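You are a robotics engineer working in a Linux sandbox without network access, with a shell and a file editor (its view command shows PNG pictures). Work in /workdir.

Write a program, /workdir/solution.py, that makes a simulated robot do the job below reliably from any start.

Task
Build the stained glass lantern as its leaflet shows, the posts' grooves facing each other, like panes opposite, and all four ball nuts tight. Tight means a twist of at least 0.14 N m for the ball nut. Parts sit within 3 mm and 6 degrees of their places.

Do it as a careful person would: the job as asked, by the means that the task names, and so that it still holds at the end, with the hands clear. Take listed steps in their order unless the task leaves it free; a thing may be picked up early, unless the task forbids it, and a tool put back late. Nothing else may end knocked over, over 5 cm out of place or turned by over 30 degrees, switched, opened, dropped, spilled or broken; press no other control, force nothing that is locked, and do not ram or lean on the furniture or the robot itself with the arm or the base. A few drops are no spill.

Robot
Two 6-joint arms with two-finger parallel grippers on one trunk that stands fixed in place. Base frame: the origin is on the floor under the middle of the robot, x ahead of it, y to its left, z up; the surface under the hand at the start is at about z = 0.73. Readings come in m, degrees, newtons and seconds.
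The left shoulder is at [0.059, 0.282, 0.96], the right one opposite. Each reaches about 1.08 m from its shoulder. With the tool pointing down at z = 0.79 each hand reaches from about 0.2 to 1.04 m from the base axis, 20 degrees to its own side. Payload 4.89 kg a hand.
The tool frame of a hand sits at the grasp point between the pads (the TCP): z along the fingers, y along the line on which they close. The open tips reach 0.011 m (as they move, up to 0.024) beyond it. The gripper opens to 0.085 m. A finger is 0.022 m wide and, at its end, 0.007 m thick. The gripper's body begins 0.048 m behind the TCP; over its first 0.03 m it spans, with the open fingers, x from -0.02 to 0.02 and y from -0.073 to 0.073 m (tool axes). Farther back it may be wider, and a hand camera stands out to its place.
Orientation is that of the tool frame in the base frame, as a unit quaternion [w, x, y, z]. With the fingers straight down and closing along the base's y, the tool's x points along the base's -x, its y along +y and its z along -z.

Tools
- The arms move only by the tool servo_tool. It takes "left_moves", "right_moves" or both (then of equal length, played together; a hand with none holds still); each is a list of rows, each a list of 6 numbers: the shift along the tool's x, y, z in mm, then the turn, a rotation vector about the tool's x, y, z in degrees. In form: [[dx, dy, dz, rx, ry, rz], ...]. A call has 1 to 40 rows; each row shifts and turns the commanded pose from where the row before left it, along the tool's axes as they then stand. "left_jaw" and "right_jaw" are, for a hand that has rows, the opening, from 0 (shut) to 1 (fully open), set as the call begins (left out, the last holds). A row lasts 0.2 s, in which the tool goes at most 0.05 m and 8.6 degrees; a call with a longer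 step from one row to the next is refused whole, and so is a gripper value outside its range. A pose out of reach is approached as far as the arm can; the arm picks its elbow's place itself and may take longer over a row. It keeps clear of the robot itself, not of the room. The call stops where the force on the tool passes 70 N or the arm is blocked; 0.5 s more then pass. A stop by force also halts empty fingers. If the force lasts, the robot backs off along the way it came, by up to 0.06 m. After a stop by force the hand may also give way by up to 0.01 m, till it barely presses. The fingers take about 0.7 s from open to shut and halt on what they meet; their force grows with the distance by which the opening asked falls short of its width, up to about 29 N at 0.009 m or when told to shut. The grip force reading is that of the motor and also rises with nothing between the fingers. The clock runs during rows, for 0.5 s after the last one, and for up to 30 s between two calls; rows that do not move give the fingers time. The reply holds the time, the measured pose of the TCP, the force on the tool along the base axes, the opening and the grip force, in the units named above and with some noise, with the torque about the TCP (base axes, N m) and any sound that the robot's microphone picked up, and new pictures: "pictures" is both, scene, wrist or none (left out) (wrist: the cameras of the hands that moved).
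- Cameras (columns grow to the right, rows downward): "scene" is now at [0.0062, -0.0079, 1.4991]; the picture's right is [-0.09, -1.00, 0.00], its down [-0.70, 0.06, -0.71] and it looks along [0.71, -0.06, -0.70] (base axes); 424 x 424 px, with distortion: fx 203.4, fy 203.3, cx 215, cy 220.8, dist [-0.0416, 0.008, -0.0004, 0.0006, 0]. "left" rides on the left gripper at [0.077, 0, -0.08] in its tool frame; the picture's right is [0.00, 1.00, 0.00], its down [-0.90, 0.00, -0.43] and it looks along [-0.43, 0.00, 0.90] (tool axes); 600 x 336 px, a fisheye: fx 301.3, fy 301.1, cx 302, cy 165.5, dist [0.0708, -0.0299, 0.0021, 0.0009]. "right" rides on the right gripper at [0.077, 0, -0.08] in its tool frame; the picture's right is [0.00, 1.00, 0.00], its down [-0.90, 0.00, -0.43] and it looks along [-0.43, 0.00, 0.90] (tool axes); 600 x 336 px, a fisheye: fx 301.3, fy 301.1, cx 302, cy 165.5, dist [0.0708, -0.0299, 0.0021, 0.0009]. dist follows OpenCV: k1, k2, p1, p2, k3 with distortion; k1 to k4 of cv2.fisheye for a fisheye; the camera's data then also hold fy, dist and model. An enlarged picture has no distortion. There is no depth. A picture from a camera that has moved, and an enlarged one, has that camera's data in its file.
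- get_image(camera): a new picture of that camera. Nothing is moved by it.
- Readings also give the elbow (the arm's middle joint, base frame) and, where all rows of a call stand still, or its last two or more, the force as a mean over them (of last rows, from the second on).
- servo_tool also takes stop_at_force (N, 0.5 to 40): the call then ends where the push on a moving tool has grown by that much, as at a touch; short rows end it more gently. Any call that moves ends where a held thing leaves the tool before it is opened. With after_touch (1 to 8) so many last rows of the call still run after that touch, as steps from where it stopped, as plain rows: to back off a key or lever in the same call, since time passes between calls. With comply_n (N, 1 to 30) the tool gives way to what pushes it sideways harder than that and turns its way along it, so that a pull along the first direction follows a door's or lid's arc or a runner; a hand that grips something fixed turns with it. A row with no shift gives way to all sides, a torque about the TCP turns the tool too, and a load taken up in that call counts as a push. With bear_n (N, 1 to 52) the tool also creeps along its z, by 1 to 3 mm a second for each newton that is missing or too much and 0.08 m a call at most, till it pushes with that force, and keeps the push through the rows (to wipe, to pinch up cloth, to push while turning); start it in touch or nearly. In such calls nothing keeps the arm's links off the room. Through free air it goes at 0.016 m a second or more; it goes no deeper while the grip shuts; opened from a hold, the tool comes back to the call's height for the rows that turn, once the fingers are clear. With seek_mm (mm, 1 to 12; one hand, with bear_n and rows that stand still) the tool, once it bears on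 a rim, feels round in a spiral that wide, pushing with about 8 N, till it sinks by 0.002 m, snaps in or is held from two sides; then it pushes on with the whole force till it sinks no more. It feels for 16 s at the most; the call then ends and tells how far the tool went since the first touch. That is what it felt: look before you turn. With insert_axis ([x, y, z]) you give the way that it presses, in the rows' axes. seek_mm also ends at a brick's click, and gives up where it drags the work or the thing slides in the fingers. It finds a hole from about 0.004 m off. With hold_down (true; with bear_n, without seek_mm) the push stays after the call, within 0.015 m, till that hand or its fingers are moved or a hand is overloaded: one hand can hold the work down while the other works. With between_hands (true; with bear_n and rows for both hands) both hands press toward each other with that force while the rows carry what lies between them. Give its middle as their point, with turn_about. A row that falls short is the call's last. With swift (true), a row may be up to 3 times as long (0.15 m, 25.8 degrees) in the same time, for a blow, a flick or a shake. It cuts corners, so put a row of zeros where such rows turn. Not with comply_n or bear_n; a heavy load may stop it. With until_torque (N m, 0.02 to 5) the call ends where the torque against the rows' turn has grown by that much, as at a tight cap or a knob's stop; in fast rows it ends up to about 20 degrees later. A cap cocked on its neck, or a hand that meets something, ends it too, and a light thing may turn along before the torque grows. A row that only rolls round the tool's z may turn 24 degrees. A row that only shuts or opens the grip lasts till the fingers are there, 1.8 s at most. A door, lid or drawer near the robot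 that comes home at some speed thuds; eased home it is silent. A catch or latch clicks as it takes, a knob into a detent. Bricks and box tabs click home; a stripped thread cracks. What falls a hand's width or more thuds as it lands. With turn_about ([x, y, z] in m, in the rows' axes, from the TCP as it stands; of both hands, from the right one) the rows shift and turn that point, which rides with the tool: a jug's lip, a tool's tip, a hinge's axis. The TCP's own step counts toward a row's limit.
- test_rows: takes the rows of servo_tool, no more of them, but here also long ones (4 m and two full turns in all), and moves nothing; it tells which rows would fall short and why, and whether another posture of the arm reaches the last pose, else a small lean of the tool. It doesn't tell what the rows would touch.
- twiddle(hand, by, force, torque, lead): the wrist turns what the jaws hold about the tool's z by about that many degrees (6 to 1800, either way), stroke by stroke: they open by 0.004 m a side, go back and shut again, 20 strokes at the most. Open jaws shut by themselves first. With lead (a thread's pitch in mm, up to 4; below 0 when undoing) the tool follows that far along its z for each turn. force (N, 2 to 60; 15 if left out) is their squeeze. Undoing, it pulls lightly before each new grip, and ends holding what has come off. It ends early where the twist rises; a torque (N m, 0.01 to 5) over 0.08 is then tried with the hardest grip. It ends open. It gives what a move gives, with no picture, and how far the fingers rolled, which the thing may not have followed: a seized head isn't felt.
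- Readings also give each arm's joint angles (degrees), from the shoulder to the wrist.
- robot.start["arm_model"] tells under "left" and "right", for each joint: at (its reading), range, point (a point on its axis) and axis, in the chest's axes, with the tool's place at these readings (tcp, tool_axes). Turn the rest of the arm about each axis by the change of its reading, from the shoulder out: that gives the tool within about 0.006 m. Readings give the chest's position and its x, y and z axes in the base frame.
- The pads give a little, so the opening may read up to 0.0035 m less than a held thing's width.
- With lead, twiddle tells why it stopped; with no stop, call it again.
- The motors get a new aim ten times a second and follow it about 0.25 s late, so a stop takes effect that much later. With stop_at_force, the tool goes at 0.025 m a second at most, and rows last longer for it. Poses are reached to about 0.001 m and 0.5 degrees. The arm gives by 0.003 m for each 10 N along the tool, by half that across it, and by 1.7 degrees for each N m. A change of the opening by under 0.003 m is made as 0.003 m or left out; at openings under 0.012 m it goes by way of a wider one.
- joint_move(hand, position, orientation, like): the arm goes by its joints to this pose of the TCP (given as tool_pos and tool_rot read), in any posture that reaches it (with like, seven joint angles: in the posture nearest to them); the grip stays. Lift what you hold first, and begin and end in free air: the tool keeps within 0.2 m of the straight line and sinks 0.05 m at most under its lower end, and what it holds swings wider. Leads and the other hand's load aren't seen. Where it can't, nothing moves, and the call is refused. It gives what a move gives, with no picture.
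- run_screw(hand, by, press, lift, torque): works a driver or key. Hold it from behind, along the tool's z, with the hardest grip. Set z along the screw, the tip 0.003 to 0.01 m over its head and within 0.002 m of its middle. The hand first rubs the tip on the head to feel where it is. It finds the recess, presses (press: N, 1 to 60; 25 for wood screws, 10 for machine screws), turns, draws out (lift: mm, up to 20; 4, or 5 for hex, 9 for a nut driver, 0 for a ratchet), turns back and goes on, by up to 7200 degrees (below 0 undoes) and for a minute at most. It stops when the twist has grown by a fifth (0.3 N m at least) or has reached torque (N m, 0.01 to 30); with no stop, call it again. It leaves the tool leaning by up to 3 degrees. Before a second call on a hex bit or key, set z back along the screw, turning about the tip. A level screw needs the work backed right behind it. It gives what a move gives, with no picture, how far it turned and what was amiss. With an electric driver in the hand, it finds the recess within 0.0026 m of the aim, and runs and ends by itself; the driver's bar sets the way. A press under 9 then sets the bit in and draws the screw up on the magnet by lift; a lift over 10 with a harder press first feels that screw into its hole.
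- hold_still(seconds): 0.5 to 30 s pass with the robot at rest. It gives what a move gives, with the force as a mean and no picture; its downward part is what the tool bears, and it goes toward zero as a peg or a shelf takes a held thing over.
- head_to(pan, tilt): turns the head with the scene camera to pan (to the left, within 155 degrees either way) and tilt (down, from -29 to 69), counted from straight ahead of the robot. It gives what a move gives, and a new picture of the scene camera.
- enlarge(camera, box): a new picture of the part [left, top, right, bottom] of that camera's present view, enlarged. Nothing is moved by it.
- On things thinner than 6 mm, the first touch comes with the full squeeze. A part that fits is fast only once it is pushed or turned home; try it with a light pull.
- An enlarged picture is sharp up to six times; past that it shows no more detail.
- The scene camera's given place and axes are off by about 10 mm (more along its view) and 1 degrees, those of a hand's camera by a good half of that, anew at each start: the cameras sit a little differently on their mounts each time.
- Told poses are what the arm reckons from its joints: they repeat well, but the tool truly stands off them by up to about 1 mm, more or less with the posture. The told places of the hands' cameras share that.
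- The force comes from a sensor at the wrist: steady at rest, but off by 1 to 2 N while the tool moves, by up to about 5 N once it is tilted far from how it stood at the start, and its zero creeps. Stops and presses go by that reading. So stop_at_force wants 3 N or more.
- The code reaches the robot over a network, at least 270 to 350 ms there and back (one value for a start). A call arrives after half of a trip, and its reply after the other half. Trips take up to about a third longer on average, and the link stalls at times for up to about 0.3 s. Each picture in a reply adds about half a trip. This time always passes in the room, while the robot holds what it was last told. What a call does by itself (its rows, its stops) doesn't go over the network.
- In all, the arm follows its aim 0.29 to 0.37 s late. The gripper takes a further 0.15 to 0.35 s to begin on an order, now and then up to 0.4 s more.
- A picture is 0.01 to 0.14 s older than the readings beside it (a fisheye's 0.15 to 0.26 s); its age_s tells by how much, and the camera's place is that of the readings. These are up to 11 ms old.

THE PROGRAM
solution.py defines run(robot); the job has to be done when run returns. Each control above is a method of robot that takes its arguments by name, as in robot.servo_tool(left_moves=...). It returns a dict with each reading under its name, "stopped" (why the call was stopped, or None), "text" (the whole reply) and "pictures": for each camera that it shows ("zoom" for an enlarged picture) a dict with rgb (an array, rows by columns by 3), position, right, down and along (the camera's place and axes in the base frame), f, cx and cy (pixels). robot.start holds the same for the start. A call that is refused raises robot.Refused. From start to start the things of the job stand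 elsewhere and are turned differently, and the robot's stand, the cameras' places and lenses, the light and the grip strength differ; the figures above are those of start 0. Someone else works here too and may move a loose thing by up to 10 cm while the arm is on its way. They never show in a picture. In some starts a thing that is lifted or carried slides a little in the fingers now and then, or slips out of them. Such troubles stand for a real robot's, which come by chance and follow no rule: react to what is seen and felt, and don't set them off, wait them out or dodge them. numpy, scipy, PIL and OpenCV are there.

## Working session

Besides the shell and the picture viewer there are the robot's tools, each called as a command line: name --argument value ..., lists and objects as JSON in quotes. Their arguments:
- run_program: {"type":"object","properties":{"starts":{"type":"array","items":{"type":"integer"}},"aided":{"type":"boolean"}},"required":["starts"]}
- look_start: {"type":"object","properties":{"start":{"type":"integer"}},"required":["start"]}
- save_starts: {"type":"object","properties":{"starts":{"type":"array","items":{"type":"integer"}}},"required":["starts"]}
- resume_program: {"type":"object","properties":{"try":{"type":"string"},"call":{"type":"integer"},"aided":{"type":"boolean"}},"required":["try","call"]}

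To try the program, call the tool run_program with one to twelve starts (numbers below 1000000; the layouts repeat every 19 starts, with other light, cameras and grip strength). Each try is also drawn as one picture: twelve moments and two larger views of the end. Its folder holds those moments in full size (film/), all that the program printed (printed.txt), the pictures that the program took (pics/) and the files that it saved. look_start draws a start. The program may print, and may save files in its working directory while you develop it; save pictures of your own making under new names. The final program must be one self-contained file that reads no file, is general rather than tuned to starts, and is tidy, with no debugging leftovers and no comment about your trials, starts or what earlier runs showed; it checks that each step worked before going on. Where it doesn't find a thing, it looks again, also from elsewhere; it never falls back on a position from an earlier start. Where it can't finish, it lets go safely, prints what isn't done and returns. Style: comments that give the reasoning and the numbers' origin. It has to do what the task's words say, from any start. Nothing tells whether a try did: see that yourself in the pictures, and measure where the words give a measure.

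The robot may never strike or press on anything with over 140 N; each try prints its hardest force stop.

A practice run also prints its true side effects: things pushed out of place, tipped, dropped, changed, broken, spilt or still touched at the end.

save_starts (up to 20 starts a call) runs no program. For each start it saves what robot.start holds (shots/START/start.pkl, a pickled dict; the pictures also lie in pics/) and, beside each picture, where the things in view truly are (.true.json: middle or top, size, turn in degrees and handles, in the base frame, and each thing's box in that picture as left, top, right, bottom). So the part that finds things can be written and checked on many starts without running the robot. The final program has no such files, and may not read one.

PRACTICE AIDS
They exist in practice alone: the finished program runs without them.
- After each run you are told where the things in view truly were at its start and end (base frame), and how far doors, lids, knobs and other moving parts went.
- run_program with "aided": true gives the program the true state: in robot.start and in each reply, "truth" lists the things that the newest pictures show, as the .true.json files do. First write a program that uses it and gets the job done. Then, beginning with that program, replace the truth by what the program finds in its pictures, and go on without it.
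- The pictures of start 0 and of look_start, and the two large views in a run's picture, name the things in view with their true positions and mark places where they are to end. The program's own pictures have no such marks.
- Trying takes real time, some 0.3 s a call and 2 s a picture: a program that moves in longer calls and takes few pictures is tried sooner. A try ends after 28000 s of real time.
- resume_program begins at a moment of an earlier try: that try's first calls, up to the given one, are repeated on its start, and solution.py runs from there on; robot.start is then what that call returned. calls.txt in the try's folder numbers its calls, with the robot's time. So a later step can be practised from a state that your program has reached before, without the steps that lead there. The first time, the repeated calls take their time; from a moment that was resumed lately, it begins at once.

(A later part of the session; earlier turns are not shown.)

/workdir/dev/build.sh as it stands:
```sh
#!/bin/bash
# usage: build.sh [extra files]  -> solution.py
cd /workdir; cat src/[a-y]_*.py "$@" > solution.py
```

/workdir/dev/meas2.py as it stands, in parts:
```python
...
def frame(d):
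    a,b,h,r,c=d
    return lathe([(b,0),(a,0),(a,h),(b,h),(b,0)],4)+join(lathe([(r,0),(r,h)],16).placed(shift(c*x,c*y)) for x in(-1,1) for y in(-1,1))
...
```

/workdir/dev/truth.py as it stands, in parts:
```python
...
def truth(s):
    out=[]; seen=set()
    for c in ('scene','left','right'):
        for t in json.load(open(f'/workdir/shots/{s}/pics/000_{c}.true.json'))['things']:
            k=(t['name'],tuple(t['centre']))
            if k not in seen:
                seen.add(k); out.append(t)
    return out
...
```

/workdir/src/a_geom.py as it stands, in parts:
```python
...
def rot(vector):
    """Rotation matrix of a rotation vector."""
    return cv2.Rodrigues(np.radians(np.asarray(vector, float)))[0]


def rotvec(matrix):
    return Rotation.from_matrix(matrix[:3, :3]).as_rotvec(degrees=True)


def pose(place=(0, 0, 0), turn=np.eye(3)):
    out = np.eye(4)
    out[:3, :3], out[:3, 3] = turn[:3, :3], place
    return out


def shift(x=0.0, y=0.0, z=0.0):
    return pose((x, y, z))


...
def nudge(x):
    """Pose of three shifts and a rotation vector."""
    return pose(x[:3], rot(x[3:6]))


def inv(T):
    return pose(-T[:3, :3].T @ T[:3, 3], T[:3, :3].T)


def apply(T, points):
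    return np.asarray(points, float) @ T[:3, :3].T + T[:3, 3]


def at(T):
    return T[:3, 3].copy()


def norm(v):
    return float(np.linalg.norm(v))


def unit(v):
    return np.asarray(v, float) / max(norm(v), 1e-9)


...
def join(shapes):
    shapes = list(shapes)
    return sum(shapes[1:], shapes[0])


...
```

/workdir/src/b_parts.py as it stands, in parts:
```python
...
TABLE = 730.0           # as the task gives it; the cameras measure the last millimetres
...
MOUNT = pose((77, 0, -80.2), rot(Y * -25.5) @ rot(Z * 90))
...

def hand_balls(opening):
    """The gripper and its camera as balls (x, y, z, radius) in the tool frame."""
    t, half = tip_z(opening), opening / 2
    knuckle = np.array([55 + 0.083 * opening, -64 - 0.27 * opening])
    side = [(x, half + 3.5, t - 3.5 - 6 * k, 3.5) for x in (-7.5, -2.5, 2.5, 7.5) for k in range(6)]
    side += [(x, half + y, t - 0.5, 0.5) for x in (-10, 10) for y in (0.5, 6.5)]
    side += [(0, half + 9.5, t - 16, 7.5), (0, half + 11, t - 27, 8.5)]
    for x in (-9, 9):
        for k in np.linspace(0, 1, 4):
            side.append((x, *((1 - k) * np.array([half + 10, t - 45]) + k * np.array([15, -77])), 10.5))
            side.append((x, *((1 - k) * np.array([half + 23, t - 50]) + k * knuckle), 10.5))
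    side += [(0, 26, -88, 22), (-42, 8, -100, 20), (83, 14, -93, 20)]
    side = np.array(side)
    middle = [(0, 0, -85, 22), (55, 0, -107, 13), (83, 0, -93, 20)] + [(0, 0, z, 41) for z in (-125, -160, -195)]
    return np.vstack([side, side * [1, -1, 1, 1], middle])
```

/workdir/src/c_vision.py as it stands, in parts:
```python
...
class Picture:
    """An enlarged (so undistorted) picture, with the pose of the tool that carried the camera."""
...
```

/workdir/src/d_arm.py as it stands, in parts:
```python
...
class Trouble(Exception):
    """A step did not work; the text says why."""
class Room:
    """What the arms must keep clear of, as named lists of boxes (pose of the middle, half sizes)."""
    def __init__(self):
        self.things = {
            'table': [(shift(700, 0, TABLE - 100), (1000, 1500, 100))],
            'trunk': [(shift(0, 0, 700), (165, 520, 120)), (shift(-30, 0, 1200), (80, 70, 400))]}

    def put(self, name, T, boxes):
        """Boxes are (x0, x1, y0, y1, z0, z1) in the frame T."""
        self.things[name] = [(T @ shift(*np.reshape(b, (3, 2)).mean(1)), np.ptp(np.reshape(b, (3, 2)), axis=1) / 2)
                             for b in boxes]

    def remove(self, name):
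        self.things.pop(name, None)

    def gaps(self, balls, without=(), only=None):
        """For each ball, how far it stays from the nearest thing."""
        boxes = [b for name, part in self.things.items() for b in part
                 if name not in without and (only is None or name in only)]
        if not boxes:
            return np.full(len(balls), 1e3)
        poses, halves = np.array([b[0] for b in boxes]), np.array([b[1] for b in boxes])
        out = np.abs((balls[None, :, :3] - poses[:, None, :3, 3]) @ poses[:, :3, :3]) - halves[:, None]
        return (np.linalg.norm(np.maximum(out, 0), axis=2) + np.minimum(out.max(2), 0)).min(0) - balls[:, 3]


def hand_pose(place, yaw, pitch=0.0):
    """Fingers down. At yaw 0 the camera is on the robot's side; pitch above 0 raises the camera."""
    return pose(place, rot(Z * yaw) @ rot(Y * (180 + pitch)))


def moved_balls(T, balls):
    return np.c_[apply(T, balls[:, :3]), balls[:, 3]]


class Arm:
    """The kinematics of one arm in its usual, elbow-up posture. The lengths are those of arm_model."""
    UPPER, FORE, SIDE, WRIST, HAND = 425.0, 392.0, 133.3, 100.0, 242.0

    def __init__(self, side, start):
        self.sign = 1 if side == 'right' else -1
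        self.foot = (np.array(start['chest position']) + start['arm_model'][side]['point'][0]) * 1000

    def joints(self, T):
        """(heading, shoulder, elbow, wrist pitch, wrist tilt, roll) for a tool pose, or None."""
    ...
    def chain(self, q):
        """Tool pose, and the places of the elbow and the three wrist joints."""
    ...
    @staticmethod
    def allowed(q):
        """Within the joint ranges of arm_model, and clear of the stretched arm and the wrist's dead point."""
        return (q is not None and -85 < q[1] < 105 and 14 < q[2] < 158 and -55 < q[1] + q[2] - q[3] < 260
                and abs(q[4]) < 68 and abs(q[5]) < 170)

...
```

```bash
cd /workdir; cat dev/t1.py dev/truth.py dev/mont.py dev/showlog.py dev/fit0.py dev/room.py; ls shots/0 shots/0/pics; cat shots/0/pics/000_scene.true.json | head -60
```

```text
np.set_printoptions(precision=2,suppress=True,linewidth=170)
def run(robot):
    room=Room(); h=Hand(robot,'right',room); l=Hand(robot,'left',room)
    for a in (h,l):
        q=a.arm.joints(a.pose); print(q,robot.start[a.side+'_joint angles'],a.arm.chain(q)[0]-a.pose)
    def rep(t,g): print(t,at(h.pose)-at(g),rotvec(h.pose[:3,:3]@g[:3,:3].T),h.force,h.opening,h.stopped or '')
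    for g in (hand_pose((600,-200,950),30),hand_pose((700,-100,980),-40,20),hand_pose((500,-250,850),80)):
        h.line(g); rep('move',g)
        for k in range(3): h.rest(2); rep(' rest',g)
        for k in range(3):
            h.line(pose(at(h.aim)+at(g)-at(h.pose),g[:3,:3]@h.pose[:3,:3].T@h.aim[:3,:3]),rest=2); rep(' fix',g)
        for k in range(4):
            g=shift(z=-5)@g; h.line(shift(z=-5)@h.aim,step=1); rep(' down',g)
        g=shift(z=-40)@g; h.line(shift(z=-40)@h.aim,step=4); rep(' down40',g)
        for k in range(3):
            g=shift(x=.3)@g; h.line(shift(x=.3)@h.aim,step=1,rest=1); rep(' x.3',g)
    # touch the table
    h.line(hand_pose((480,-250,765),0),opening=20,rest=3)
    h.line(hand_pose((480,-250,745),0),step=1,stop_at_force=4); print(h.text)
    h.rest(3); print(at(h.pose),h.force)
    h.line(shift(z=5)@h.aim); print(at(h.pose),h.force)
    h.line(shift(z=-15)@h.aim,step=.5,stop_at_force=3); print(at(h.pose),h.force,h.stopped)
    h.line(shift(z=1)@h.aim,rest=3); print(at(h.pose),h.force)
    h.line(shift(z=5)@h.aim,rest=3); print(at(h.pose),h.force)
    # weigh and drag the base by a rod
    h.line(hand_pose((480,-250,950),0))
    B=flat((716.2,-32.4,730),-4.1); rod=apply(B,(-45,-45,0))
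    h.line(hand_pose(rod+(0,0,200),-4.1),opening=30,rest=3)
    h.line(hand_pose(rod+(0,0,110),-4.1),step=10,rest=3); f0=h.force; print(h.force,h.torque,h.stopped)
    h.rest(6,opening=0); print('shut',h.opening,h.force,h.torque,at(h.pose))
    for k in range(4):
        h.line(shift(z=3)@h.aim,step=1,rest=3); print('lift',h.opening,h.force,h.torque,at(h.pose))
    h.line(shift(x=-150)@h.aim,step=10,rest=3); print('carry',h.opening,h.force,h.torque,at(h.pose),h.stopped)
    h.robot.enlarge(camera='scene',box=[170,190,260,280])
    h.line(shift(z=-12)@h.aim,step=1,rest=3); print('set',h.opening,h.force,h.torque,at(h.pose))
    h.rest(5,opening=30)
    h.line(shift(z=90)@h.aim)
import json, glob, pickle, numpy as np
def truth(s):
    out=[]; seen=set()
    for c in ('scene','left','right'):
        for t in json.load(open(f'/workdir/shots/{s}/pics/000_{c}.true.json'))['things']:
            k=(t['name'],tuple(t['centre']))
            if k not in seen:
                seen.add(k); out.append(t)
    return out
if __name__=='__main__':
    for s in range(19):
        print('---',s)
        for t in truth(s):
            print('  ',t['name'],t['centre'],t['size'],t['yaw'],t['tilt'],t['foot_top_z'], {k:v for k,v in t.items() if k not in('name','centre','size','yaw','tilt','foot_top_z','box')} or '')
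#!/usr/bin/env python3
# usage: mont.py out cols scale files...
import sys, cv2, numpy as np, os
def mont(ims,cols,labels=None):
    h=max(i.shape[0] for i in ims); w=max(i.shape[1] for i in ims)
    rows=(len(ims)+cols-1)//cols
    g=np.zeros((rows*h,cols*w,3),np.uint8)
    for k,i in enumerate(ims):
        y,x=k//cols*h,k%cols*w
        g[y:y+i.shape[0],x:x+i.shape[1]]=i
        if labels: 
            cv2.putText(g,str(labels[k]),(x+3,y+14),0,0.45,(0,0,0),3)
            cv2.putText(g,str(labels[k]),(x+3,y+14),0,0.45,(0,255,255),1)
    return g
if __name__=='__main__':
    out,cols,sc=sys.argv[1],int(sys.argv[2]),float(sys.argv[3])
    ims=[cv2.resize(cv2.imread(f),None,fx=sc,fy=sc,interpolation=cv2.INTER_CUBIC if sc>1 else cv2.INTER_AREA) for f in sys.argv[4:]]
    cv2.imwrite(out,mont(ims,cols,[os.path.basename(f)[:-4] for f in sys.argv[4:]]))
import sys,pickle,cv2,numpy as np
sys.path.insert(0,'/workdir/dev'); from mont import mont
L=pickle.load(open(sys.argv[1]+'/log.pkl','rb'))
cols,sc=int(sys.argv[2]),float(sys.argv[3])
idx=eval('np.r_['+sys.argv[4]+']')
cv2.imwrite(sys.argv[5] if len(sys.argv)>5 else '/workdir/view/a.png',mont([cv2.resize((255*(L[i]['rgb'][...,::-1]/255.)**0.75).astype(np.uint8),None,fx=sc,fy=sc,interpolation=cv2.INTER_AREA) for i in idx],cols,[f"{i} {L[i]['tag']}" for i in idx]))
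import sys,pickle; sys.path.insert(0,'/workdir/src'); sys.path.insert(0,'/workdir/dev')
from a_geom import *
from mont import mont
class Pic:
    def __init__(s,p):
        s.rgb=p['rgb']; s.f=p['f']; s.c=np.array([p['cx'],p['cy']]); s.raw=p
        s.told=pose(np.array(p['position'])*1000,Rotation.from_matrix(np.array([p['right'],p['down'],p['along']]).T).as_matrix())
        im=cv2.GaussianBlur(s.rgb.astype(np.float32),(0,0),0.8)
        s.feat=np.log(im+25)
    def px(s,P): return P[:,:2]/np.maximum(P[:,2:],1)*s.f+s.c
def samples(pic,shape,V,spacing=5):
    F=V[shape.faces]; n=np.cross(F[:,2]-F[:,0],F[:,3]-F[:,1]); d=(n*F[:,0]).sum(1)
    E=shape.edges; E=E[(E[:,2]<0)|((d[E[:,2]]>0)!=(d[E[:,3]]>0))]
    E=E[(V[E[:,0],2]>15)&(V[E[:,1],2]>15)]
    a,b=pic.px(V[E[:,0]]),pic.px(V[E[:,1]]); L=np.linalg.norm(b-a,axis=1)
    cum=np.r_[0,np.cumsum(np.minimum(L,1500))]; s=np.arange(spacing/2,cum[-1],spacing); k=np.searchsorted(cum,s,'right')-1
    t=(s-cum[k])/(cum[k+1]-cum[k]); za,zb=V[E[k,0],2],V[E[k,1],2]; t=t*za/(t*za+(1-t)*zb)
    i,j=E[k,0],E[k,1]; P=V[i]+(V[j]-V[i])*t[:,None]; uv=pic.px(P); tan=(b-a)[k]/L[k,None]
    h,w=pic.rgb.shape[:2]; ok=(uv>4).all(1)&(uv<[w-5,h-5]).all(1)
    depth=d/(P@n.T+1e-12); hid=(depth>0)&(depth<1-0.8/np.linalg.norm(P,axis=1))[:,None] if 0 else (depth>0)&(depth<(1-0.8/np.linalg.norm(P,axis=1))[:,None])
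    for m in range(4):
        hid&=P@(np.cross(F[:,m],F[:,(m+1)%4])*np.sign(d)[:,None]).T>=0
    ok&=~hid.any(1)
    return i[ok],j[ok],t[ok,None],uv[ok],tan[ok]
def peaks(pic,uv,tan,reach,K=4):
    nor=tan[:,::-1]*[-1,1]; s=np.arange(-reach-2,reach+3)
    prof=[]
    for o in(-2,0,2):
        g=(uv[:,None]+nor[:,None]*s[None,:,None]+tan[:,None]*o).astype(np.float32)
        prof.append(cv2.remap(pic.feat,g[...,0],g[...,1],cv2.INTER_LINEAR,borderMode=cv2.BORDER_REPLICATE))
    m=sum(prof)/3
    g=np.linalg.norm(m[:,2:]-m[:,:-2],axis=2)/2-np.linalg.norm(prof[2]-prof[0],axis=2)[:,1:-1]/4
    l,c,r=g[:,:-2],g[:,1:-1],g[:,2:]
    top=np.where((c>=l)&(c>r),np.maximum(c-0.008,0),0); off=s[2:-2]+np.clip((l-r)/np.minimum(2*(l+r-2*c),-1e-9),-.5,.5)
    k=np.argsort(-top,1)[:,:K]; top=np.take_along_axis(top,k,1)
    return nor,np.take_along_axis(off,k,1),top/(top+0.04)
def fit(pics,scene,x0,sigma,reaches=(24,10,4,3),x=None,spacing=5):
    """scene(x) -> per picture a Shape in camera coordinates"""
    x0=np.array(x0,float); x=x0.copy() if x is None else np.array(x,float); sigma=np.array(sigma,float); n=len(x)
    for reach in reaches:
        S=scene(x); dS=[scene(x+np.eye(n)[k]*0.01) for k in range(n)]
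        Js,Os,Ws,who=[],[],[],[]
        for q,(pic,sh) in enumerate(zip(pics,S)):
            i,j,t,uv,tan=samples(pic,sh,sh.vertices,spacing)
            if not len(i): continue
            nor,off,w=peaks(pic,uv,tan,reach)
            Js.append(np.stack([((pic.px(D[q].vertices[i]*(1-t)+D[q].vertices[j]*t)-uv)*nor).sum(1)/0.01 for D in dS],1)); Os.append(off); Ws.append(w); who.append(np.full(len(i),q))
        J,O,W,who=np.vstack(Js),np.vstack(Os),np.vstack(Ws),np.concatenate(who); dx=np.zeros(n)
        for sg in np.geomspace(reach/2,max(reach/8,0.8),12):
            r=O-(J@dx)[:,None]; p=W*np.exp(-r*r/(2*sg*sg)); p/=p.sum(1,keepdims=True)+0.3
            w=p.sum(1)/(sg*sg)/4
            H=J.T@(J*w[:,None])+np.diag(sigma**-2.)
            dx=np.linalg.solve(H,J.T@((p*O).sum(1))/(sg*sg)/4+(x0-x)/sigma**2)
        x=x+dx
    rr=(p*r).sum(1)/(p.sum(1)+1e-9)
    info=dict(sd=np.sqrt(np.diag(np.linalg.inv(H))),q=[float((p.sum(1)[who==k]>0.4).mean()) for k in range(len(pics))],rms=[float(np.sqrt(np.average(rr[who==k]**2,weights=p.sum(1)[who==k]+1e-9))) for k in range(len(pics))])
    return x,info
def draw(pic,sh,sc=1):
    im=(255*(pic.rgb[...,::-1]/255.)**0.75).astype(np.uint8).copy()
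    im=cv2.resize(im,None,fx=sc,fy=sc,interpolation=cv2.INTER_CUBIC)
    i,j,t,uv,tan=samples(pic,sh,sh.vertices,4/sc)
    for u,v in (uv+.5)*sc-.5: im[int(round(v)),int(round(u))]=(255,0,255)
    return im
import pickle,numpy as np,cv2,sys
from mont import mont
def proj(p,P):
    X=(P-p['position'])@np.array([p['right'],p['down'],p['along']]).T
    if p['model']=='fisheye':
        r=np.hypot(X[:,0],X[:,1]); th=np.arctan2(r,X[:,2]); k=p['dist']
        s=th*(1+k[0]*th**2+k[1]*th**4+k[2]*th**6+k[3]*th**8)/np.maximum(r,1e-9)
        return np.c_[p['f']*X[:,0]*s+p['cx'],p['fy']*X[:,1]*s+p['cy']]
    x,y=X[:,0]/X[:,2],X[:,1]/X[:,2]; r2=x*x+y*y; k=p['dist']; s=1+k[0]*r2+k[1]*r2*r2
    return np.c_[p['f']*x*s+p['cx'],p['fy']*y*s+p['cy']]
if __name__!="__main__": import builtins
ims=[]
for s in (0,2,3,13) if __name__=="__main__" else ():
    d=pickle.load(open(f'/workdir/shots/{s}/start.pkl','rb'))
    xs=np.arange(1.4,0.0,-0.002); ys=np.arange(0.7,-0.9,-0.002)
    G=np.stack(np.meshgrid(xs,ys,indexing='ij'),-1); P=np.c_[G.reshape(-1,2),np.full(G.size//2,0.73)]
    p=d['pictures']['scene']; uv=proj(p,P).reshape(len(xs),len(ys),2).astype(np.float32)
    im=cv2.remap(p['rgb'][...,::-1].copy(),uv[...,0],uv[...,1],cv2.INTER_CUBIC)
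    for x in np.arange(0.1,1.4,0.1): r=int(round((1.4-x)/0.002)); im[r,::4]=255; cv2.putText(im,'%.1f'%x,(0,r),0,.45,(0,0,255))
    for y in np.arange(-.8,.7,0.1): c=int(round((0.7-y)/0.002)); im[::4,c]=255; cv2.putText(im,'%.1f'%y,(c,30),0,.45,(0,0,255))
    ims.append(im)
if ims: cv2.imwrite('/workdir/view/a.png',mont(ims,2,[0,2,3,13]))
shots/0:
pics
start.pkl

shots/0/pics:
000_left.json
000_left.png
000_left.true.json
000_right.json
000_right.png
000_right.true.json
000_scene.json
000_scene.png
000_scene.true.json
{"time_s": 0.0, "things": [{"name": "lantern base", "centre": [0.717, -0.031, 0.805], "size": [0.132, 0.132, 0.15], "yaw": -94.0, "tilt": 0, "foot_top_z": [0.73, 0.88], "box": [196, 205, 223, 242]}, {"name": "candle dish", "centre": [0.539, -0.066, 0.736], "size": [0.046, 0.046, 0.012], "yaw": 128.0, "tilt": 0, "foot_top_z": [0.73, 0.742], "box": [215, 255, 225, 265]}, {"name": "tea light", "centre": [0.866, 0.027, 0.738], "size": [0.038, 0.038, 0.017], "yaw": -75.0, "tilt": 0, "foot_top_z": [0.73, 0.747], "box": [195, 210, 200, 216]}, {"name": "grooved corner post", "centre": [0.602, 0.22, 0.795], "size": [0.02, 0.02, 0.11], "yaw": -177.0, "tilt": 0, "foot_top_z": [0.74, 0.85], "box": [150, 236, 160, 254]}, {"name": "grooved corner post", "centre": [0.604, 0.176, 0.795], "size": [0.02, 0.02, 0.11], "yaw": 93.0, "tilt": 0, "foot_top_z": [0.74, 0.85], "box": [161, 234, 170, 254]}, {"name": "grooved corner post", "centre": [0.607, 0.132, 0.795], "size": [0.02, 0.02, 0.11], "yaw": -87.0, "tilt": 0, "foot_top_z": [0.74, 0.85], "box": [171, 233, 179, 253]}, {"name": "grooved corner post", "centre": [0.609, 0.088, 0.795], "size": [0.02, 0.02, 0.11], "yaw": 93.0, "tilt": 0, "foot_top_z": [0.74, 0.85], "box": [181, 232, 188, 252]}, {"name": "tulip pane", "centre":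 [0.732, 0.229, 0.794], "size": [0.077, 0.004, 0.108], "yaw": -177.0, "tilt": 2, "foot_top_z": [0.74, 0.848], "box": [153, 212, 160, 238]}, {"name": "diamond pane", "centre": [0.739, 0.097, 0.794], "size": [0.077, 0.004, 0.108], "yaw": -177.0, "tilt": 2, "foot_top_z": [0.74, 0.848], "box": [182, 210, 186, 232]}, {"name": "tulip pane", "centre": [0.734, 0.185, 0.794], "size": [0.077, 0.004, 0.108], "yaw": -177.0, "tilt": 2, "foot_top_z": [0.74, 0.848], "box": [163, 211, 168, 237]}, {"name": "diamond pane", "centre": [0.736, 0.141, 0.794], "size": [0.077, 0.004, 0.108], "yaw": -177.0, "tilt": 2, "foot_top_z": [0.74, 0.848], "box": [172, 210, 177, 236]}, {"name": "top frame", "centre": [0.84, -0.194, 0.756], "size": [0.118, 0.118, 0.008], "yaw": 87.0, "tilt": 0, "foot_top_z": [0.752, 0.76], "box": [227, 204, 250, 220]}, {"name": "lantern roof", "centre": [0.698, -0.445, 0.756], "size": [0.07, 0.07, 0.053], "yaw": -158.0, "tilt": 0, "foot_top_z": [0.73, 0.783], "box": [280, 223, 299, 237]}, {"name": "ball nut", "centre": [0.623, -0.256, 0.74], "size": [0.02, 0.02, 0.024], "yaw": 161.0, "tilt": 88, "foot_top_z": [0.726, 0.754]}, {"name": "ball nut", "centre": [0.921, -0.243, 0.74], "size": [0.02, 0.02, 0.024], "yaw": -114.0, "tilt": 90, "foot_top_z": [0.73, 0.75]}, {"name": "ball nut", "centre": [0.921, -0.089, 0.74], "size": [0.02, 0.02, 0.024], "yaw": -9.0, "tilt": 90, "foot_top_z": [0.73, 0.75]}]}
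```

View /workdir/start0/pics/000_scene.png

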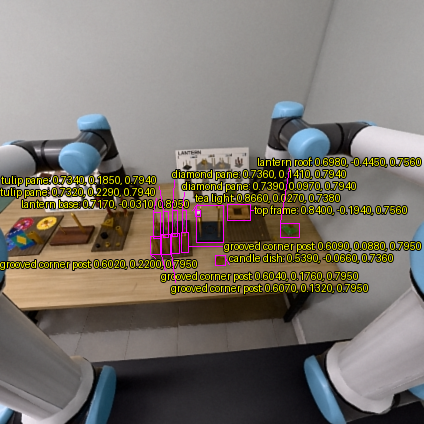

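```bash
cd /workdir; python3 -c "
import pickle,numpy as np
d=pickle.load(open('shots/0/start.pkl','rb'))
print(d.keys())
for s in ('left','right'):
    for k,v in d['arm_model'][s].items(): print(s,k,v)
print(d['text'][:1500])
import sys; sys.path.insert(0,'dev')
from truth import truth
for s in range(19):
    T=truth(s); o=[]
    for t in T:
        if 'post' in t['name'] or 'pane' in t['name']: continue
        o.append('%s(%d,%d,%d;%d/%d)'%(t['name'].split()[-1][:4],*[c*1000 for c in t['centre']],t['yaw'],t['tilt']))
    P=np.array([t['centre'] for t in T if 'pane' in t['name']]).mean(0)*1000
    print(s,' '.join(o),'panes(%d,%d)'%tuple(P[:2]))
"
```

```text
dict_keys(['stopped', 'text', 'time', 'left_tool_pos', 'left_tool_rot', 'left_force', 'left_ft_torque', 'left_grip_width', 'left_gripper_force', 'left_joint angles', 'left_elbow', 'right_tool_pos', 'right_tool_rot', 'right_force', 'right_ft_torque', 'right_grip_width', 'right_gripper_force', 'right_joint angles', 'right_elbow', 'chest position', 'chest axes', 'head pan, tilt', 'pictures', 'arm_model'])
left at [0.41, 8.8, 0.0, 95.68, 104.52, 89.97, 0.44]
left range [[-170.0, 170.0], [-95.0, 112.0], [0.0, 0.0], [2.0, 164.0], [-66.0, 273.0], [-170.0, 170.0], [-175.0, 175.0]]
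left point [[0.06, 0.42, 0.0], [0.059, 0.282, 0.0], [0.059, 0.282, 0.0], [0.125, 0.4125, 0.42], [0.5045, 0.4098, 0.3219], [0.5036, 0.2828, 0.3219], [0.6037, 0.282, 0.222]]
left axis [[0.0, 0.0, -1.0], [0.0072, 1.0, 0.0], [0.0, 0.0, 0.0], [0.0072, 1.0, 0.0], [-0.0072, -1.0, 0.0], [1.0, -0.0072, 0.0007], [-0.0007, 0.0005, 1.0]]
left slides [False, False, False, False, False, False, False]
left tcp [0.6037, 0.282, 0.08]
left tool_axes [[-1.0, -0.0005, -0.0007], [-0.0005, 1.0, -0.0005], [0.0007, -0.0005, -1.0]]
right at [5.62, 4.7, 0.0, 96.2, 100.78, 90.02, 5.57]
right range [[-170.0, 170.0], [-95.0, 112.0], [0.0, 0.0], [2.0, 164.0], [-66.0, 273.0], [-170.0, 170.0], [-175.0, 175.0]]
right point [[0.06, -0.42, 0.0], [0.0465, -0.2827, 0.0], [0.0465, -0.2827, 0.0], [0.094, -0.4096, 0.4236], [0.477, -0.3719, 0.3494], [0.4646, -0.2456, 0.3494], [0.5639, -0.2358, 0.2492]]
right axis [[0.0, 0.0, 1.0], [-0.0979, 0.9952, 0.0], [0.0, 0.0, 0.0], [-0.0979, 0.9952, 0.0], [0.0979, -0.9952, 0.0], [-0.9952, -0.0979, 0.0022], [-0.0021, -0.0006, -1.0]]
right slides [False, False, False, False, False, False, False]
right tcp [0.5636, -0.2359, 0.1071]
right tool_axes [[-1.0, -0.0008, 0.0021], [-0.0008, 1.0, -0.0006], [-0.0021, -0.0006, -1.0]]
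time: 0.0
left_tool_pos: [0.6038, 0.2822, 1.0398]
left_tool_rot: [0.0, 0.0, 1.0, 0.0]
left_force: [0.0, 0.0, 0.0]
left_ft_torque: [0.0, 0.0, 0.0]
left_grip_width: 0.0853
left_gripper_force: 0.1
left_joint angles: [0.4, 8.8, 0.0, 95.7, 104.5, 90.0, 0.4]
left_elbow: [0.1251, 0.413, 1.3801]
right_tool_pos: [0.5635, -0.2361, 1.0673]
right_tool_rot: [-0.001, 0.0, 1.0, 0.0]
right_force: [0.0, 0.0, 0.0]
right_ft_torque: [0.0, 0.0, 0.0]
right_grip_width: 0.0853
right_gripper_force: 0.1
right_joint angles: [5.6, 4.7, 0.0, 96.2, 100.8, 90.0, 5.6]
right_elbow: [0.0941, -0.4099, 1.3839]
chest position: [-0.0001, -0.0, 0.9601]
chest axes: [[1.0, 0.0, 0.0], [0.0, 1.0, 0.0], [0.0, 0.0, 1.0]]
head pan, tilt: [-4.9, 44.5]
0 base(717,-31,805;-94/0) dish(539,-66,736;128/0) ligh(866,27,738;-75/0) fram(840,-194,756;87/0) roof(698,-445,756;-158/0) nut(623,-256,740;161/88) nut(921,-243,740;-114/90) nut(921,-89,740;-9/90) panes(735,163)
1 base(707,-34,805;153/0) dish(548,-415,736;57/0) ligh(443,-90,738;-102/0) fram(733,-207,756;90/0) roof(525,-226,765;53/13) nut(560,-4,740;-64/90) nut(482,-308,740;-127/90) nut(670,-368,740;-106/90) panes(739,223)
2 base(534,-121,805;-84/0) dish(580,-535,736;161/0) ligh(391,-300,738;-142/0) fram(633,-307,756;90/0) roof(424,-401,764;-37/12) nut(664,-216,740;-31/90) nut(730,-211,740;-14/90) nut(408,-224,740;34/90) panes(626,124)
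3 base(840,-22,805;-94/0) dish(721,-311,742;-134/16) ligh(813,-131,745;-114/25) fram(933,-207,756;90/0) roof(758,-434,756;36/0) nut(954,-403,740;-17/90) nut(968,-364,740;-101/88) nut(949,-31,740;77/90) panes(848,215)
4 base(605,-73,805;-4/0) dish(614,-260,746;-60/0) ligh(821,-448,738;-68/0) fram(740,-239,756;92/0) roof(383,-169,756;-115/0) nut(576,-401,739;-46/112) nut(758,-360,750;-69/90) nut(567,-189,750;-163/90) panes(662,144)
5 base(679,-20,805;-3/0) dish(430,-273,736;29/0) ligh(682,-160,748;-56/0) fram(783,-207,756;90/0) roof(833,-11,756;-164/0) nut(829,-365,740;119/90) nut(541,-128,740;-171/90) nut(873,-141,740;14/90) panes(784,187)
6 base(627,-76,805;82/0) dish(554,-278,746;42/0) ligh(505,-30,738;34/0) fram(723,-288,756;100/0) roof(680,-456,764;-118/11) nut(802,-413,750;-122/86) nut(739,-157,740;104/90) nut(466,-364,740;-143/90) panes(707,145)
7 base(691,-58,805;-175/0) dish(462,-368,745;179/25) ligh(726,-389,748;28/0) fram(658,-259,756;93/0) roof(523,-209,766;-180/0) nut(683,-455,740;39/90) nut(614,-455,740;-87/90) nut(470,-139,740;-156/90) panes(661,157)
8 base(833,-19,805;82/0) dish(680,-80,736;140/0) ligh(866,-343,748;-62/0) fram(851,-207,756;92/0) roof(519,-313,756;41/0) nut(752,-189,750;-172/88) nut(690,16,740;-155/90) nut(571,-73,740;-102/90) panes(826,214)
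9 base(569,-41,805;-11/0) dish(573,-445,736;-147/0) ligh(605,-366,744;-18/18) fram(633,-207,756;90/0) roof(422,-344,764;168/14) nut(423,-23,740;156/90) nut(721,-126,740;-106/90) nut(720,-322,740;22/90) panes(633,166)
10 base(704,-19,805;91/0) dish(706,-263,746;-79/0) ligh(563,-2,738;-172/0) fram(834,-179,756;91/0) roof(663,-393,756;-6/0) nut(603,-278,740;178/90) nut(896,-293,750;-72/90) nut(568,-116,740;-178/90) panes(737,198)
11 base(786,-4,805;-91/0) dish(654,-196,746;-143/0) ligh(546,-154,738;151/0) fram(837,-194,756;89/0) roof(592,-19,756;-61/0) nut(820,-369,740;28/90) nut(885,-358,742;-104/0) nut(614,-306,740;153/90) panes(784,185)
12 base(558,-157,805;-93/0) dish(527,-346,746;-13/0) ligh(453,-526,738;-64/0) fram(633,-307,756;90/0) roof(366,-87,756;35/0) nut(693,-478,740;-72/90) nut(403,-405,740;179/90) nut(397,-203,740;78/90) panes(574,113)
13 base(433,-43,805;90/0) dish(292,-203,736;110/0) ligh(452,-445,738;-119/0) fram(633,-207,756;90/0) roof(619,-22,756;-179/0) nut(429,-339,744;-159/68) nut(417,-204,740;-114/90) nut(650,-383,740;166/90) panes(642,197)
14 base(623,-115,805;-86/0) dish(466,-172,736;-80/0) ligh(409,-388,738;152/0) fram(692,-313,756;89/0) roof(382,-286,756;-176/0) nut(578,-489,740;39/90) nut(752,-170,740;67/90) nut(468,-430,740;-74/90) panes(571,78)
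15 base(754,-19,805;-97/0) dish(881,-75,736;-94/0) ligh(597,-348,744;-50/18) fram(814,-250,756;88/0) roof(600,-1,756;-96/0) nut(638,-157,742;96/0) nut(653,-294,750;-27/90) nut(735,-152,740;57/90) panes(812,232)
16 base(516,-33,805;165/0) dish(683,-417,736;141/0) ligh(575,-285,748;-42/0) fram(733,-207,756;90/0) roof(533,-411,756;163/0) nut(698,-101,740;-77/90) nut(763,-95,740;-49/90) nut(471,-206,740;-142/90) panes(700,201)
17 base(548,-23,805;8/0) dish(378,35,736;-101/0) ligh(424,-172,744;-59/22) fram(633,-207,756;90/0) roof(686,-76,756;58/0) nut(448,-397,740;-175/90) nut(653,-379,740;-55/90) nut(403,-241,740;-145/90) panes(583,232)
18 base(596,-40,805;-80/0) dish(280,-189,736;-123/0) ligh(541,-235,748;-61/0) fram(659,-251,756;90/0) roof(344,-23,756;156/0) nut(380,-157,740;-128/90) nut(455,-38,740;-86/90) nut(467,-253,750;-173/90) panes(605,202)
```

```bash
cd /workdir; python3 dev/showlog.py runs/004_start0 4 0.5 "54,56,58,59,60,62,18,21"
```

```text
(no output)
```

View /workdir/view/a.png

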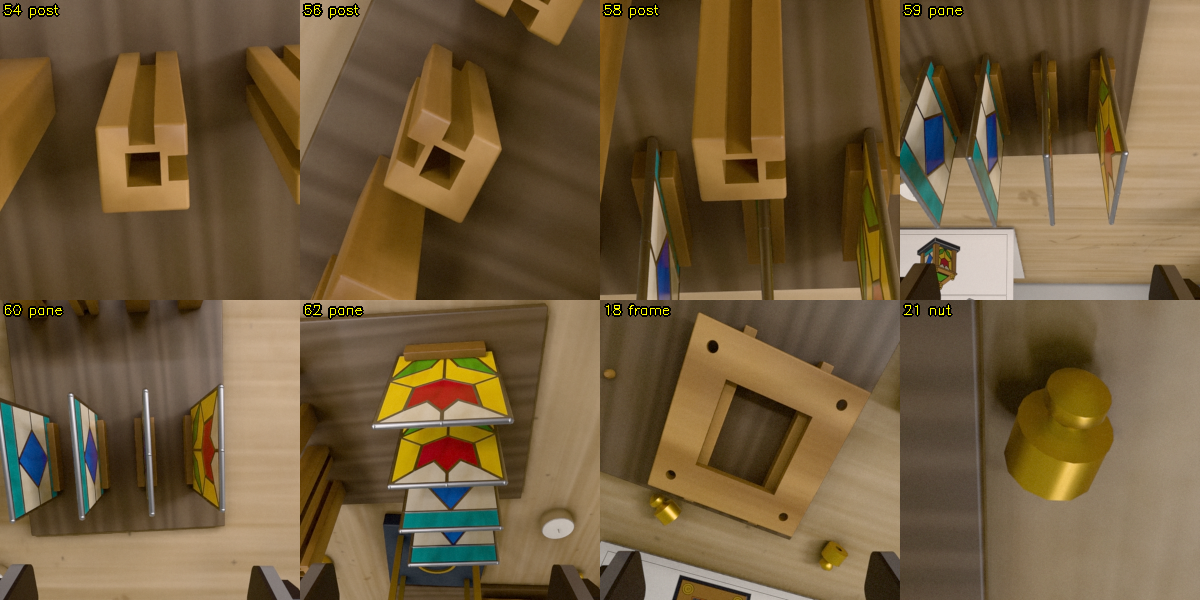

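```bash
cd /workdir; cat > src/e_hand.py <<'EOF'


class Hand:
    """One arm with its gripper and camera: readings, pictures and checked moves."""

    def __init__(self, robot, side, room):
        self.robot, self.side, self.room = robot, side, room
        self.arm = Arm(side, robot.start)
        self.lens = {k: v for k, v in robot.start['pictures'][side].items() if k != 'rgb'}
        self.mount = MOUNT
        self.load = np.zeros((0, 4))        # what the hand carries, as balls in the tool frame
        self.slips = []                     # the camera's told place less the one that the readings give
        self.other = None
        self.read(robot.start)
        self.aim = self.pose                # the commanded pose, from which the next rows start

    def read(self, reply):
        w, x, y, z = reply[self.side + '_tool_rot']
        self.pose = pose(np.array(reply[self.side + '_tool_pos']) * 1000, Rotation.from_quat([x, y, z, w]).as_matrix())
        self.force = np.array(reply[self.side + '_force'], float)
        self.torque = np.array(reply[self.side + '_ft_torque'], float)
        self.opening = reply[self.side + '_grip_width'] * 1000
        self.stopped, self.text = reply['stopped'], reply['text']

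    # ---- plain moves

    def play(self, poses, opening=None, **options):
        """Runs through these tool poses, one row each; returns why it stopped, or None."""
        if opening is not None:
            options[self.side + '_jaw'] = float(np.clip(opening / 85, 0, 1))
        for first in range(0, len(poses), 40):
            before, part = self.aim, poses[first:first + 40]
            steps = [inv(a) @ b for a, b in zip([before] + part, part)]
            rows = [np.round([*at(s), *rotvec(s)], 4).tolist() for s in steps]
            self.read(self.robot.servo_tool(**{self.side + '_moves': rows}, **options))
            self.aim = part[-1]
            if self.stopped and "row's line" in self.text:
                # After a touch the robot aims at the point of the straight way that the tool has reached.
                way = unit(at(part[-1]) - at(before))
                self.aim = pose(at(before) + way * ((at(self.pose) - at(before)) @ way), part[-1])
            elif self.stopped or 'bear_n' in options or 'comply_n' in options:
                self.aim = self.pose
            if self.stopped:
                return self.stopped
        return None

    def line(self, goal, step=35.0, turn=7.0, rest=0, **options):
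        return self.play(between(self.aim, goal, step, turn) + [goal] * rest, **options)

    def rest(self, rows=3, **options):
        return self.play([self.aim] * rows, **options)

    def rise(self, height, step=15.0, **options):
        return self.line(shift(z=height) @ self.aim, step, **options)

    def settle(self, goal, point=(0, 0, 0), within=0.25, tries=6):
        """Brings a point that rides with the tool to its place. The joints stick a little, so the
        aim is corrected by what the readings show until they agree. Returns the miss that is left."""
        for _ in range(tries):
            miss = apply(goal, point) - apply(self.pose, point)
            twist = rotvec(goal @ inv(self.pose))
            if norm(miss * [1, 1, 0.4]) < within and norm(twist) < 0.6:
                break
            pivot = shift(*apply(self.aim, point))
            self.line(shift(*miss) @ pivot @ nudge(np.r_[0, 0, 0, twist * (0.7 if norm(twist) > 0.45 else 0)])
                      @ inv(pivot) @ self.aim, rest=2)
        return norm((apply(goal, point) - apply(self.pose, point))[:2])

    # ---- planned moves

    def balls(self):
        q = self.arm.joints(self.pose)
        return np.vstack([moved_balls(self.pose, hand_balls(self.opening)), self.arm.balls(q)])

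    def clearance(self, T, opening=None, without=(), load=None):
        """The least gap of hand, load and arm at this tool pose; far below zero if it is out of reach."""
        q = self.arm.joints(T)
        if not self.arm.allowed(q):
            return -1e3
        own = moved_balls(T, hand_balls(round(self.opening if opening is None else opening)))
        load = moved_balls(T, self.load if load is None else load)
        links = self.arm.balls(q)
        # The links' places are known less well than the fingers', and the other arm's least.
        return min(self.room.gaps(np.vstack([own, load]), without).min(), self.room.gaps(links).min() - 10,
                   ball_gap(np.vstack([own[-8:], load]), links[:6]),
                   ball_gap(np.vstack([own[-8:], load, links]), self.other.parked) - 25)

    def sweep(self, start, goal):
        """Poses on a straight way, along which the last joint turns evenly and so stays within its range."""
        rolls = [self.arm.joints(T) for T in (start, goal)]
        if any(q is None for q in rolls):
            return None
        axis = np.cross(start[:3, 2], goal[:3, 2])
        swing = unit(axis) * np.degrees(np.arctan2(norm(axis), start[:3, 2] @ goal[:3, 2]))
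        change = rolls[1] - rolls[0]
        count = int(max(norm(at(goal) - at(start)) / 35, (norm(swing) + abs(change[5]) + abs(change[0])) / 8)) + 1
        poses = []
        for k in np.arange(1, count) / count:
            q = self.arm.joints(pose(at(start) * (1 - k) + at(goal) * k, rot(swing * k) @ start[:3, :3]))
            if q is None:
                return None
            poses.append(self.arm.chain(np.r_[q[:5], rolls[0][5] + change[5] * k])[0])
        return poses + [goal]

    def raised(self, T, height):
        """This pose lifted to a height, and drawn toward the shoulder if the arm needs that."""
        T = shift(z=max(height - T[2, 3], 0)) @ T
        for _ in range(30):
            if self.arm.allowed(self.arm.joints(T), 3):
                break
            T = shift(*unit((self.arm.foot - at(T)) * [1, 1, 0]) * 10) @ T
        return T

    def route(self, goal, opening=None, margin=15.0):
        """A clear way to the goal: straight, over the top, or by way of the open space before the robot."""
        start = self.aim
        opening = max(self.opening, opening or 0)
        ends = [min(self.clearance(T, opening), margin) - 1 for T in (start, goal)]
        if ends[1] < -1:
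            return None
        options = [[]]
        for hub in (False, True):
            for height in (850, 900, 950, 1000, 1050, 1100):
                middle = (480, -self.arm.sign * 170, height)
                options.append([self.raised(start, height), *[pose(middle, T) for T in (start, goal) if hub],
                                self.raised(goal, height)])
        for stops in options:
            legs = [self.sweep(a, b) for a, b in zip([start] + stops, stops + [goal])
                    if not np.allclose(a, b, atol=1e-4)]
            if any(leg is None for leg in legs):
                continue
            poses = [start]
            for T in sum(legs, []):
                poses += between(poses[-1], T, 45, 8.4)
            # Near its ends the way may be as tight as they are; it has to open out from there.
            if all(self.clearance(T, opening) >= min(margin, *(gap + 0.1 * norm(at(T) - at(end))
                                                               for gap, end in zip(ends, (start, goal))))
                   for a, b in zip(poses, poses[1:]) for T in between(a, b, 18, 8.5)):
                return poses[1:] or [goal]
        return None

    def travel(self, goal, opening=None, rest=2):
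        poses = self.route(goal, opening)
        if poses is None:
            raise Trouble(f'the {self.side} hand has no clear way')
        if self.play(poses + [goal] * rest, opening):
            raise Trouble(f'the {self.side} hand was stopped on its way: {self.stopped}')
        if norm(at(self.pose) - at(goal)) > 2.5:
            self.settle(goal, within=1.5, tries=2)
            self.aim = self.pose

    def effort(self, T):
        """A rough count of the rows that it takes to get to a pose."""
        here, there = self.arm.joints(self.aim), self.arm.joints(T)
        return norm(at(T) - at(self.aim)) / 35 + np.abs(there - here)[3:].sum() / 8

    def park(self):
        """Draws the hand back over the near edge of the table, out of the other arm's way."""
        self.travel(hand_pose((370, -self.arm.sign * 330, 1080), 0), 85, rest=0)
        self.parked = self.balls()

    # ---- looking

    def viewpoint(self, target, distance, yaw, slant):
        """Tool pose from which the camera sees the target in the free part of its picture, 18 degrees
        from the fingers' direction, along a line that is slant degrees off the vertical."""
        T = hand_pose((0, 0, 0), yaw, 18 - slant)
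        return pose(target - apply(T, at(self.mount) + rot(Y * -18) @ Z * distance), T)

    def box_round(self, points, margin=1.15):
        """The box of the fisheye picture that holds these points; no enlargement is sharp past six times."""
        seen = apply(inv(self.pose @ self.mount), np.reshape(points, (-1, 3)))
        radius = np.hypot(seen[:, 0], seen[:, 1])
        angle = np.arctan2(radius, seen[:, 2])
        bent = angle * np.polyval(np.r_[self.lens['dist'][::-1], 1], angle ** 2)
        uv = seen[:, :2] * (self.lens['f'] * bent / np.maximum(radius, 1e-6))[:, None] + [self.lens['cx'], self.lens['cy']]
        half = np.clip(np.ptp(uv, axis=0).max() / 2 * margin, 50, 168)
        middle = np.clip((uv.min(0) + uv.max(0)) / 2, half, np.array([600, 336]) - half)
        return [int(round(v)) for v in (*(middle - half), *(middle + half))]

    def picture(self, box):
        picture = Picture(self.robot.enlarge(camera=self.side, box=box)['pictures']['zoom'], None, self.opening, self.mount)
        # The camera's told pose is finer than the readings but stands off them by a nearly fixed amount.
        tool = picture.told @ inv(MOUNT)
        self.slips.append(np.r_[at(tool) - at(self.pose), rotvec(tool[:3, :3] @ self.pose[:3, :3].T)])
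        slip = np.median(self.slips[-9:], axis=0)
        picture.tool = pose(at(tool) - slip[:3], rot(-slip[3:]) @ tool[:3, :3])
        return picture

    def picture_of(self, points, margin=1.15):
        return self.picture(self.box_round(points, margin))
EOF
python3 - <<'EOF'
import re
p='/workdir/src/d_arm.py'; s=open(p).read()
s=s.replace('''class Arm:''','''def ball_gap(some, others):
    return (np.linalg.norm(some[:, None, :3] - others[:, :3], axis=2) - some[:, 3:] - others[:, 3]).min()


def between(start, goal, step, turn):
    """Evenly spaced poses after start, up to goal."""
    way, angle = at(goal) - at(start), rotvec(inv(start) @ goal)
    count = max(int(np.ceil(max(norm(way) / step, norm(angle) / turn))), 1)
    return [pose(at(start) + way * k / count, start[:3, :3] @ rot(angle * k / count)) for k in range(1, count)] + [goal]


class Arm:''')
s=s.replace('''    def allowed(q):''','''    def allowed(q, spare=0):''')
s=s.replace("14 < q[2] < 158","14 + spare < q[2] < 158")
s=s.replace("abs(q[5]) < 170)","abs(q[5]) < 172)")
s=s.replace('''        self.things = {
            'table': [(shift(700, 0, TABLE - 100), (1000, 1500, 100))],
            'trunk': [(shift(0, 0, 700), (165, 520, 120)), (shift(-30, 0, 1200), (80, 70, 400))]}
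''','''        self.things, self.lists = {}, {}
        self.put('table', np.eye(4), [(-300, 1700, -1500, 1500, 500, TABLE)])
        self.put('trunk', np.eye(4), [(-165, 165, -520, 520, 580, 820), (-110, 50, -70, 70, 800, 1600)])
''')
s=s.replace('''                             for b in boxes]

    def remove(self, name):
        self.things.pop(name, None)
''','''                             for b in boxes]
        self.lists = {}

    def remove(self, name):
        self.put(name, np.eye(4), [])
''')
a=s.index('    def gaps'); b=s.index('        out = np.abs')
s=s[:a]+'''    def gaps(self, balls, without=()):
        """For each ball, how far it stays from the nearest thing."""
        if without not in self.lists:
            boxes = [b for name, part in self.things.items() for b in part if name not in without]
            self.lists[without] = np.array([b[0] for b in boxes]), np.array([b[1] for b in boxes])
        poses, halves = self.lists[without]
'''+s[b:]
open(p,'w').write(s)
p='/workdir/src/b_parts.py'; s=open(p).read()
s=s.replace('''def hand_balls(opening):
    """The gripper and its camera as balls (x, y, z, radius) in the tool frame."""''','''@lru_cache(None)
def hand_balls(opening):
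    """The gripper and its camera as balls (x, y, z, radius) in the tool frame; the last eight are its back part."""''')
s=s.replace('''    side += [(0, 26, -88, 22), (-42, 8, -100, 20), (83, 14, -93, 20)]
    side = np.array(side)
    middle = [(0, 0, -85, 22), (55, 0, -107, 13), (83, 0, -93, 20)] + [(0, 0, z, 41) for z in (-125, -160, -195)]
    return np.vstack([side, side * [1, -1, 1, 1], middle])''','''    side = np.array(side + [(0, 26, -88, 22), (-38, 8, -102, 20)])
    back = [(0, 0, -85, 22), (55, 0, -107, 13)] + [(83, y, -93, 20) for y in (-14, 0, 14)]
    return np.vstack([side, side * [1, -1, 1, 1], back, [(0, 0, z, 41) for z in (-125, -160, -195)]])''')
open(p,'w').write(s)
p='/workdir/src/a_geom.py'; s=open(p).read()
s='from functools import lru_cache\n\n'+s
open(p,'w').write(s)
EOF
cat > dev/t2.py <<'EOF'
np.set_printoptions(precision=2,suppress=True,linewidth=170)
def run(robot):
    room=Room(); h=Hand(robot,'right',room); l=Hand(robot,'left',room); h.other,l.other=l,h
    h.parked=h.balls(); l.park()
    rng=np.random.default_rng(0); P=(0,0,100)
    def err(g): return apply(h.pose,P)-apply(g,P)
    for g0 in (hand_pose((600,-100,1050),30),hand_pose((760,-50,1000),-60),hand_pose((500,-200,950),100)):
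      for mode in 'ABC':
        for rep in range(2):
            h.line(shift(*rng.normal(0,20,2),30)@g0)
            g=shift(*rng.normal(0,3,2),0)@g0; h.line(g,step=10,rest=2); o=[err(g)]
            for k in range(4):
                a=shift(*-err(g))@h.aim
                if mode=='A': h.line(a,rest=2)
                if mode=='B': h.play([shift(3,3,4)@a,shift(3,3,4)@a,shift(2,2,3)@a,shift(1,1,1.5)@a,a,a,a])
                if mode=='C': h.play([shift(*np.array([1,1,1])*v)@a for v in (2.5,2.5,-2,-2,1.4,1.4,-1,-1,.6,.6,-.3,-.3,0,0)])
                o.append(err(g))
            d=[]
            for k in range(3):
                g=shift(z=-2)@g; h.line(shift(z=-2)@h.aim,step=.5,stop_at_force=5); d.append(err(g))
            print(mode,' '.join('(%.2f %.2f %.1f)'%tuple(e) for e in o),'|',' '.join('(%.2f %.2f %.1f)'%tuple(e) for e in d),rotvec(h.pose@inv(g)))
EOF
dev/build.sh dev/t2.py; grep -n "row's line\|row.s line" -r runs/006_start0/printed.txt | head -3
```

```text
75:stopped in row 15 (right hand): the force on the tool changed by as much as was asked; the commanded pose now lies on the row's line, as far along as the tool got
78:[ 480.7 -248.3  753.4] [0.1 0.4 0.7] stopped in row 13 (right hand): the force on the tool changed by as much as was asked; the commanded pose now lies on the row's line, as far along as the tool got
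```

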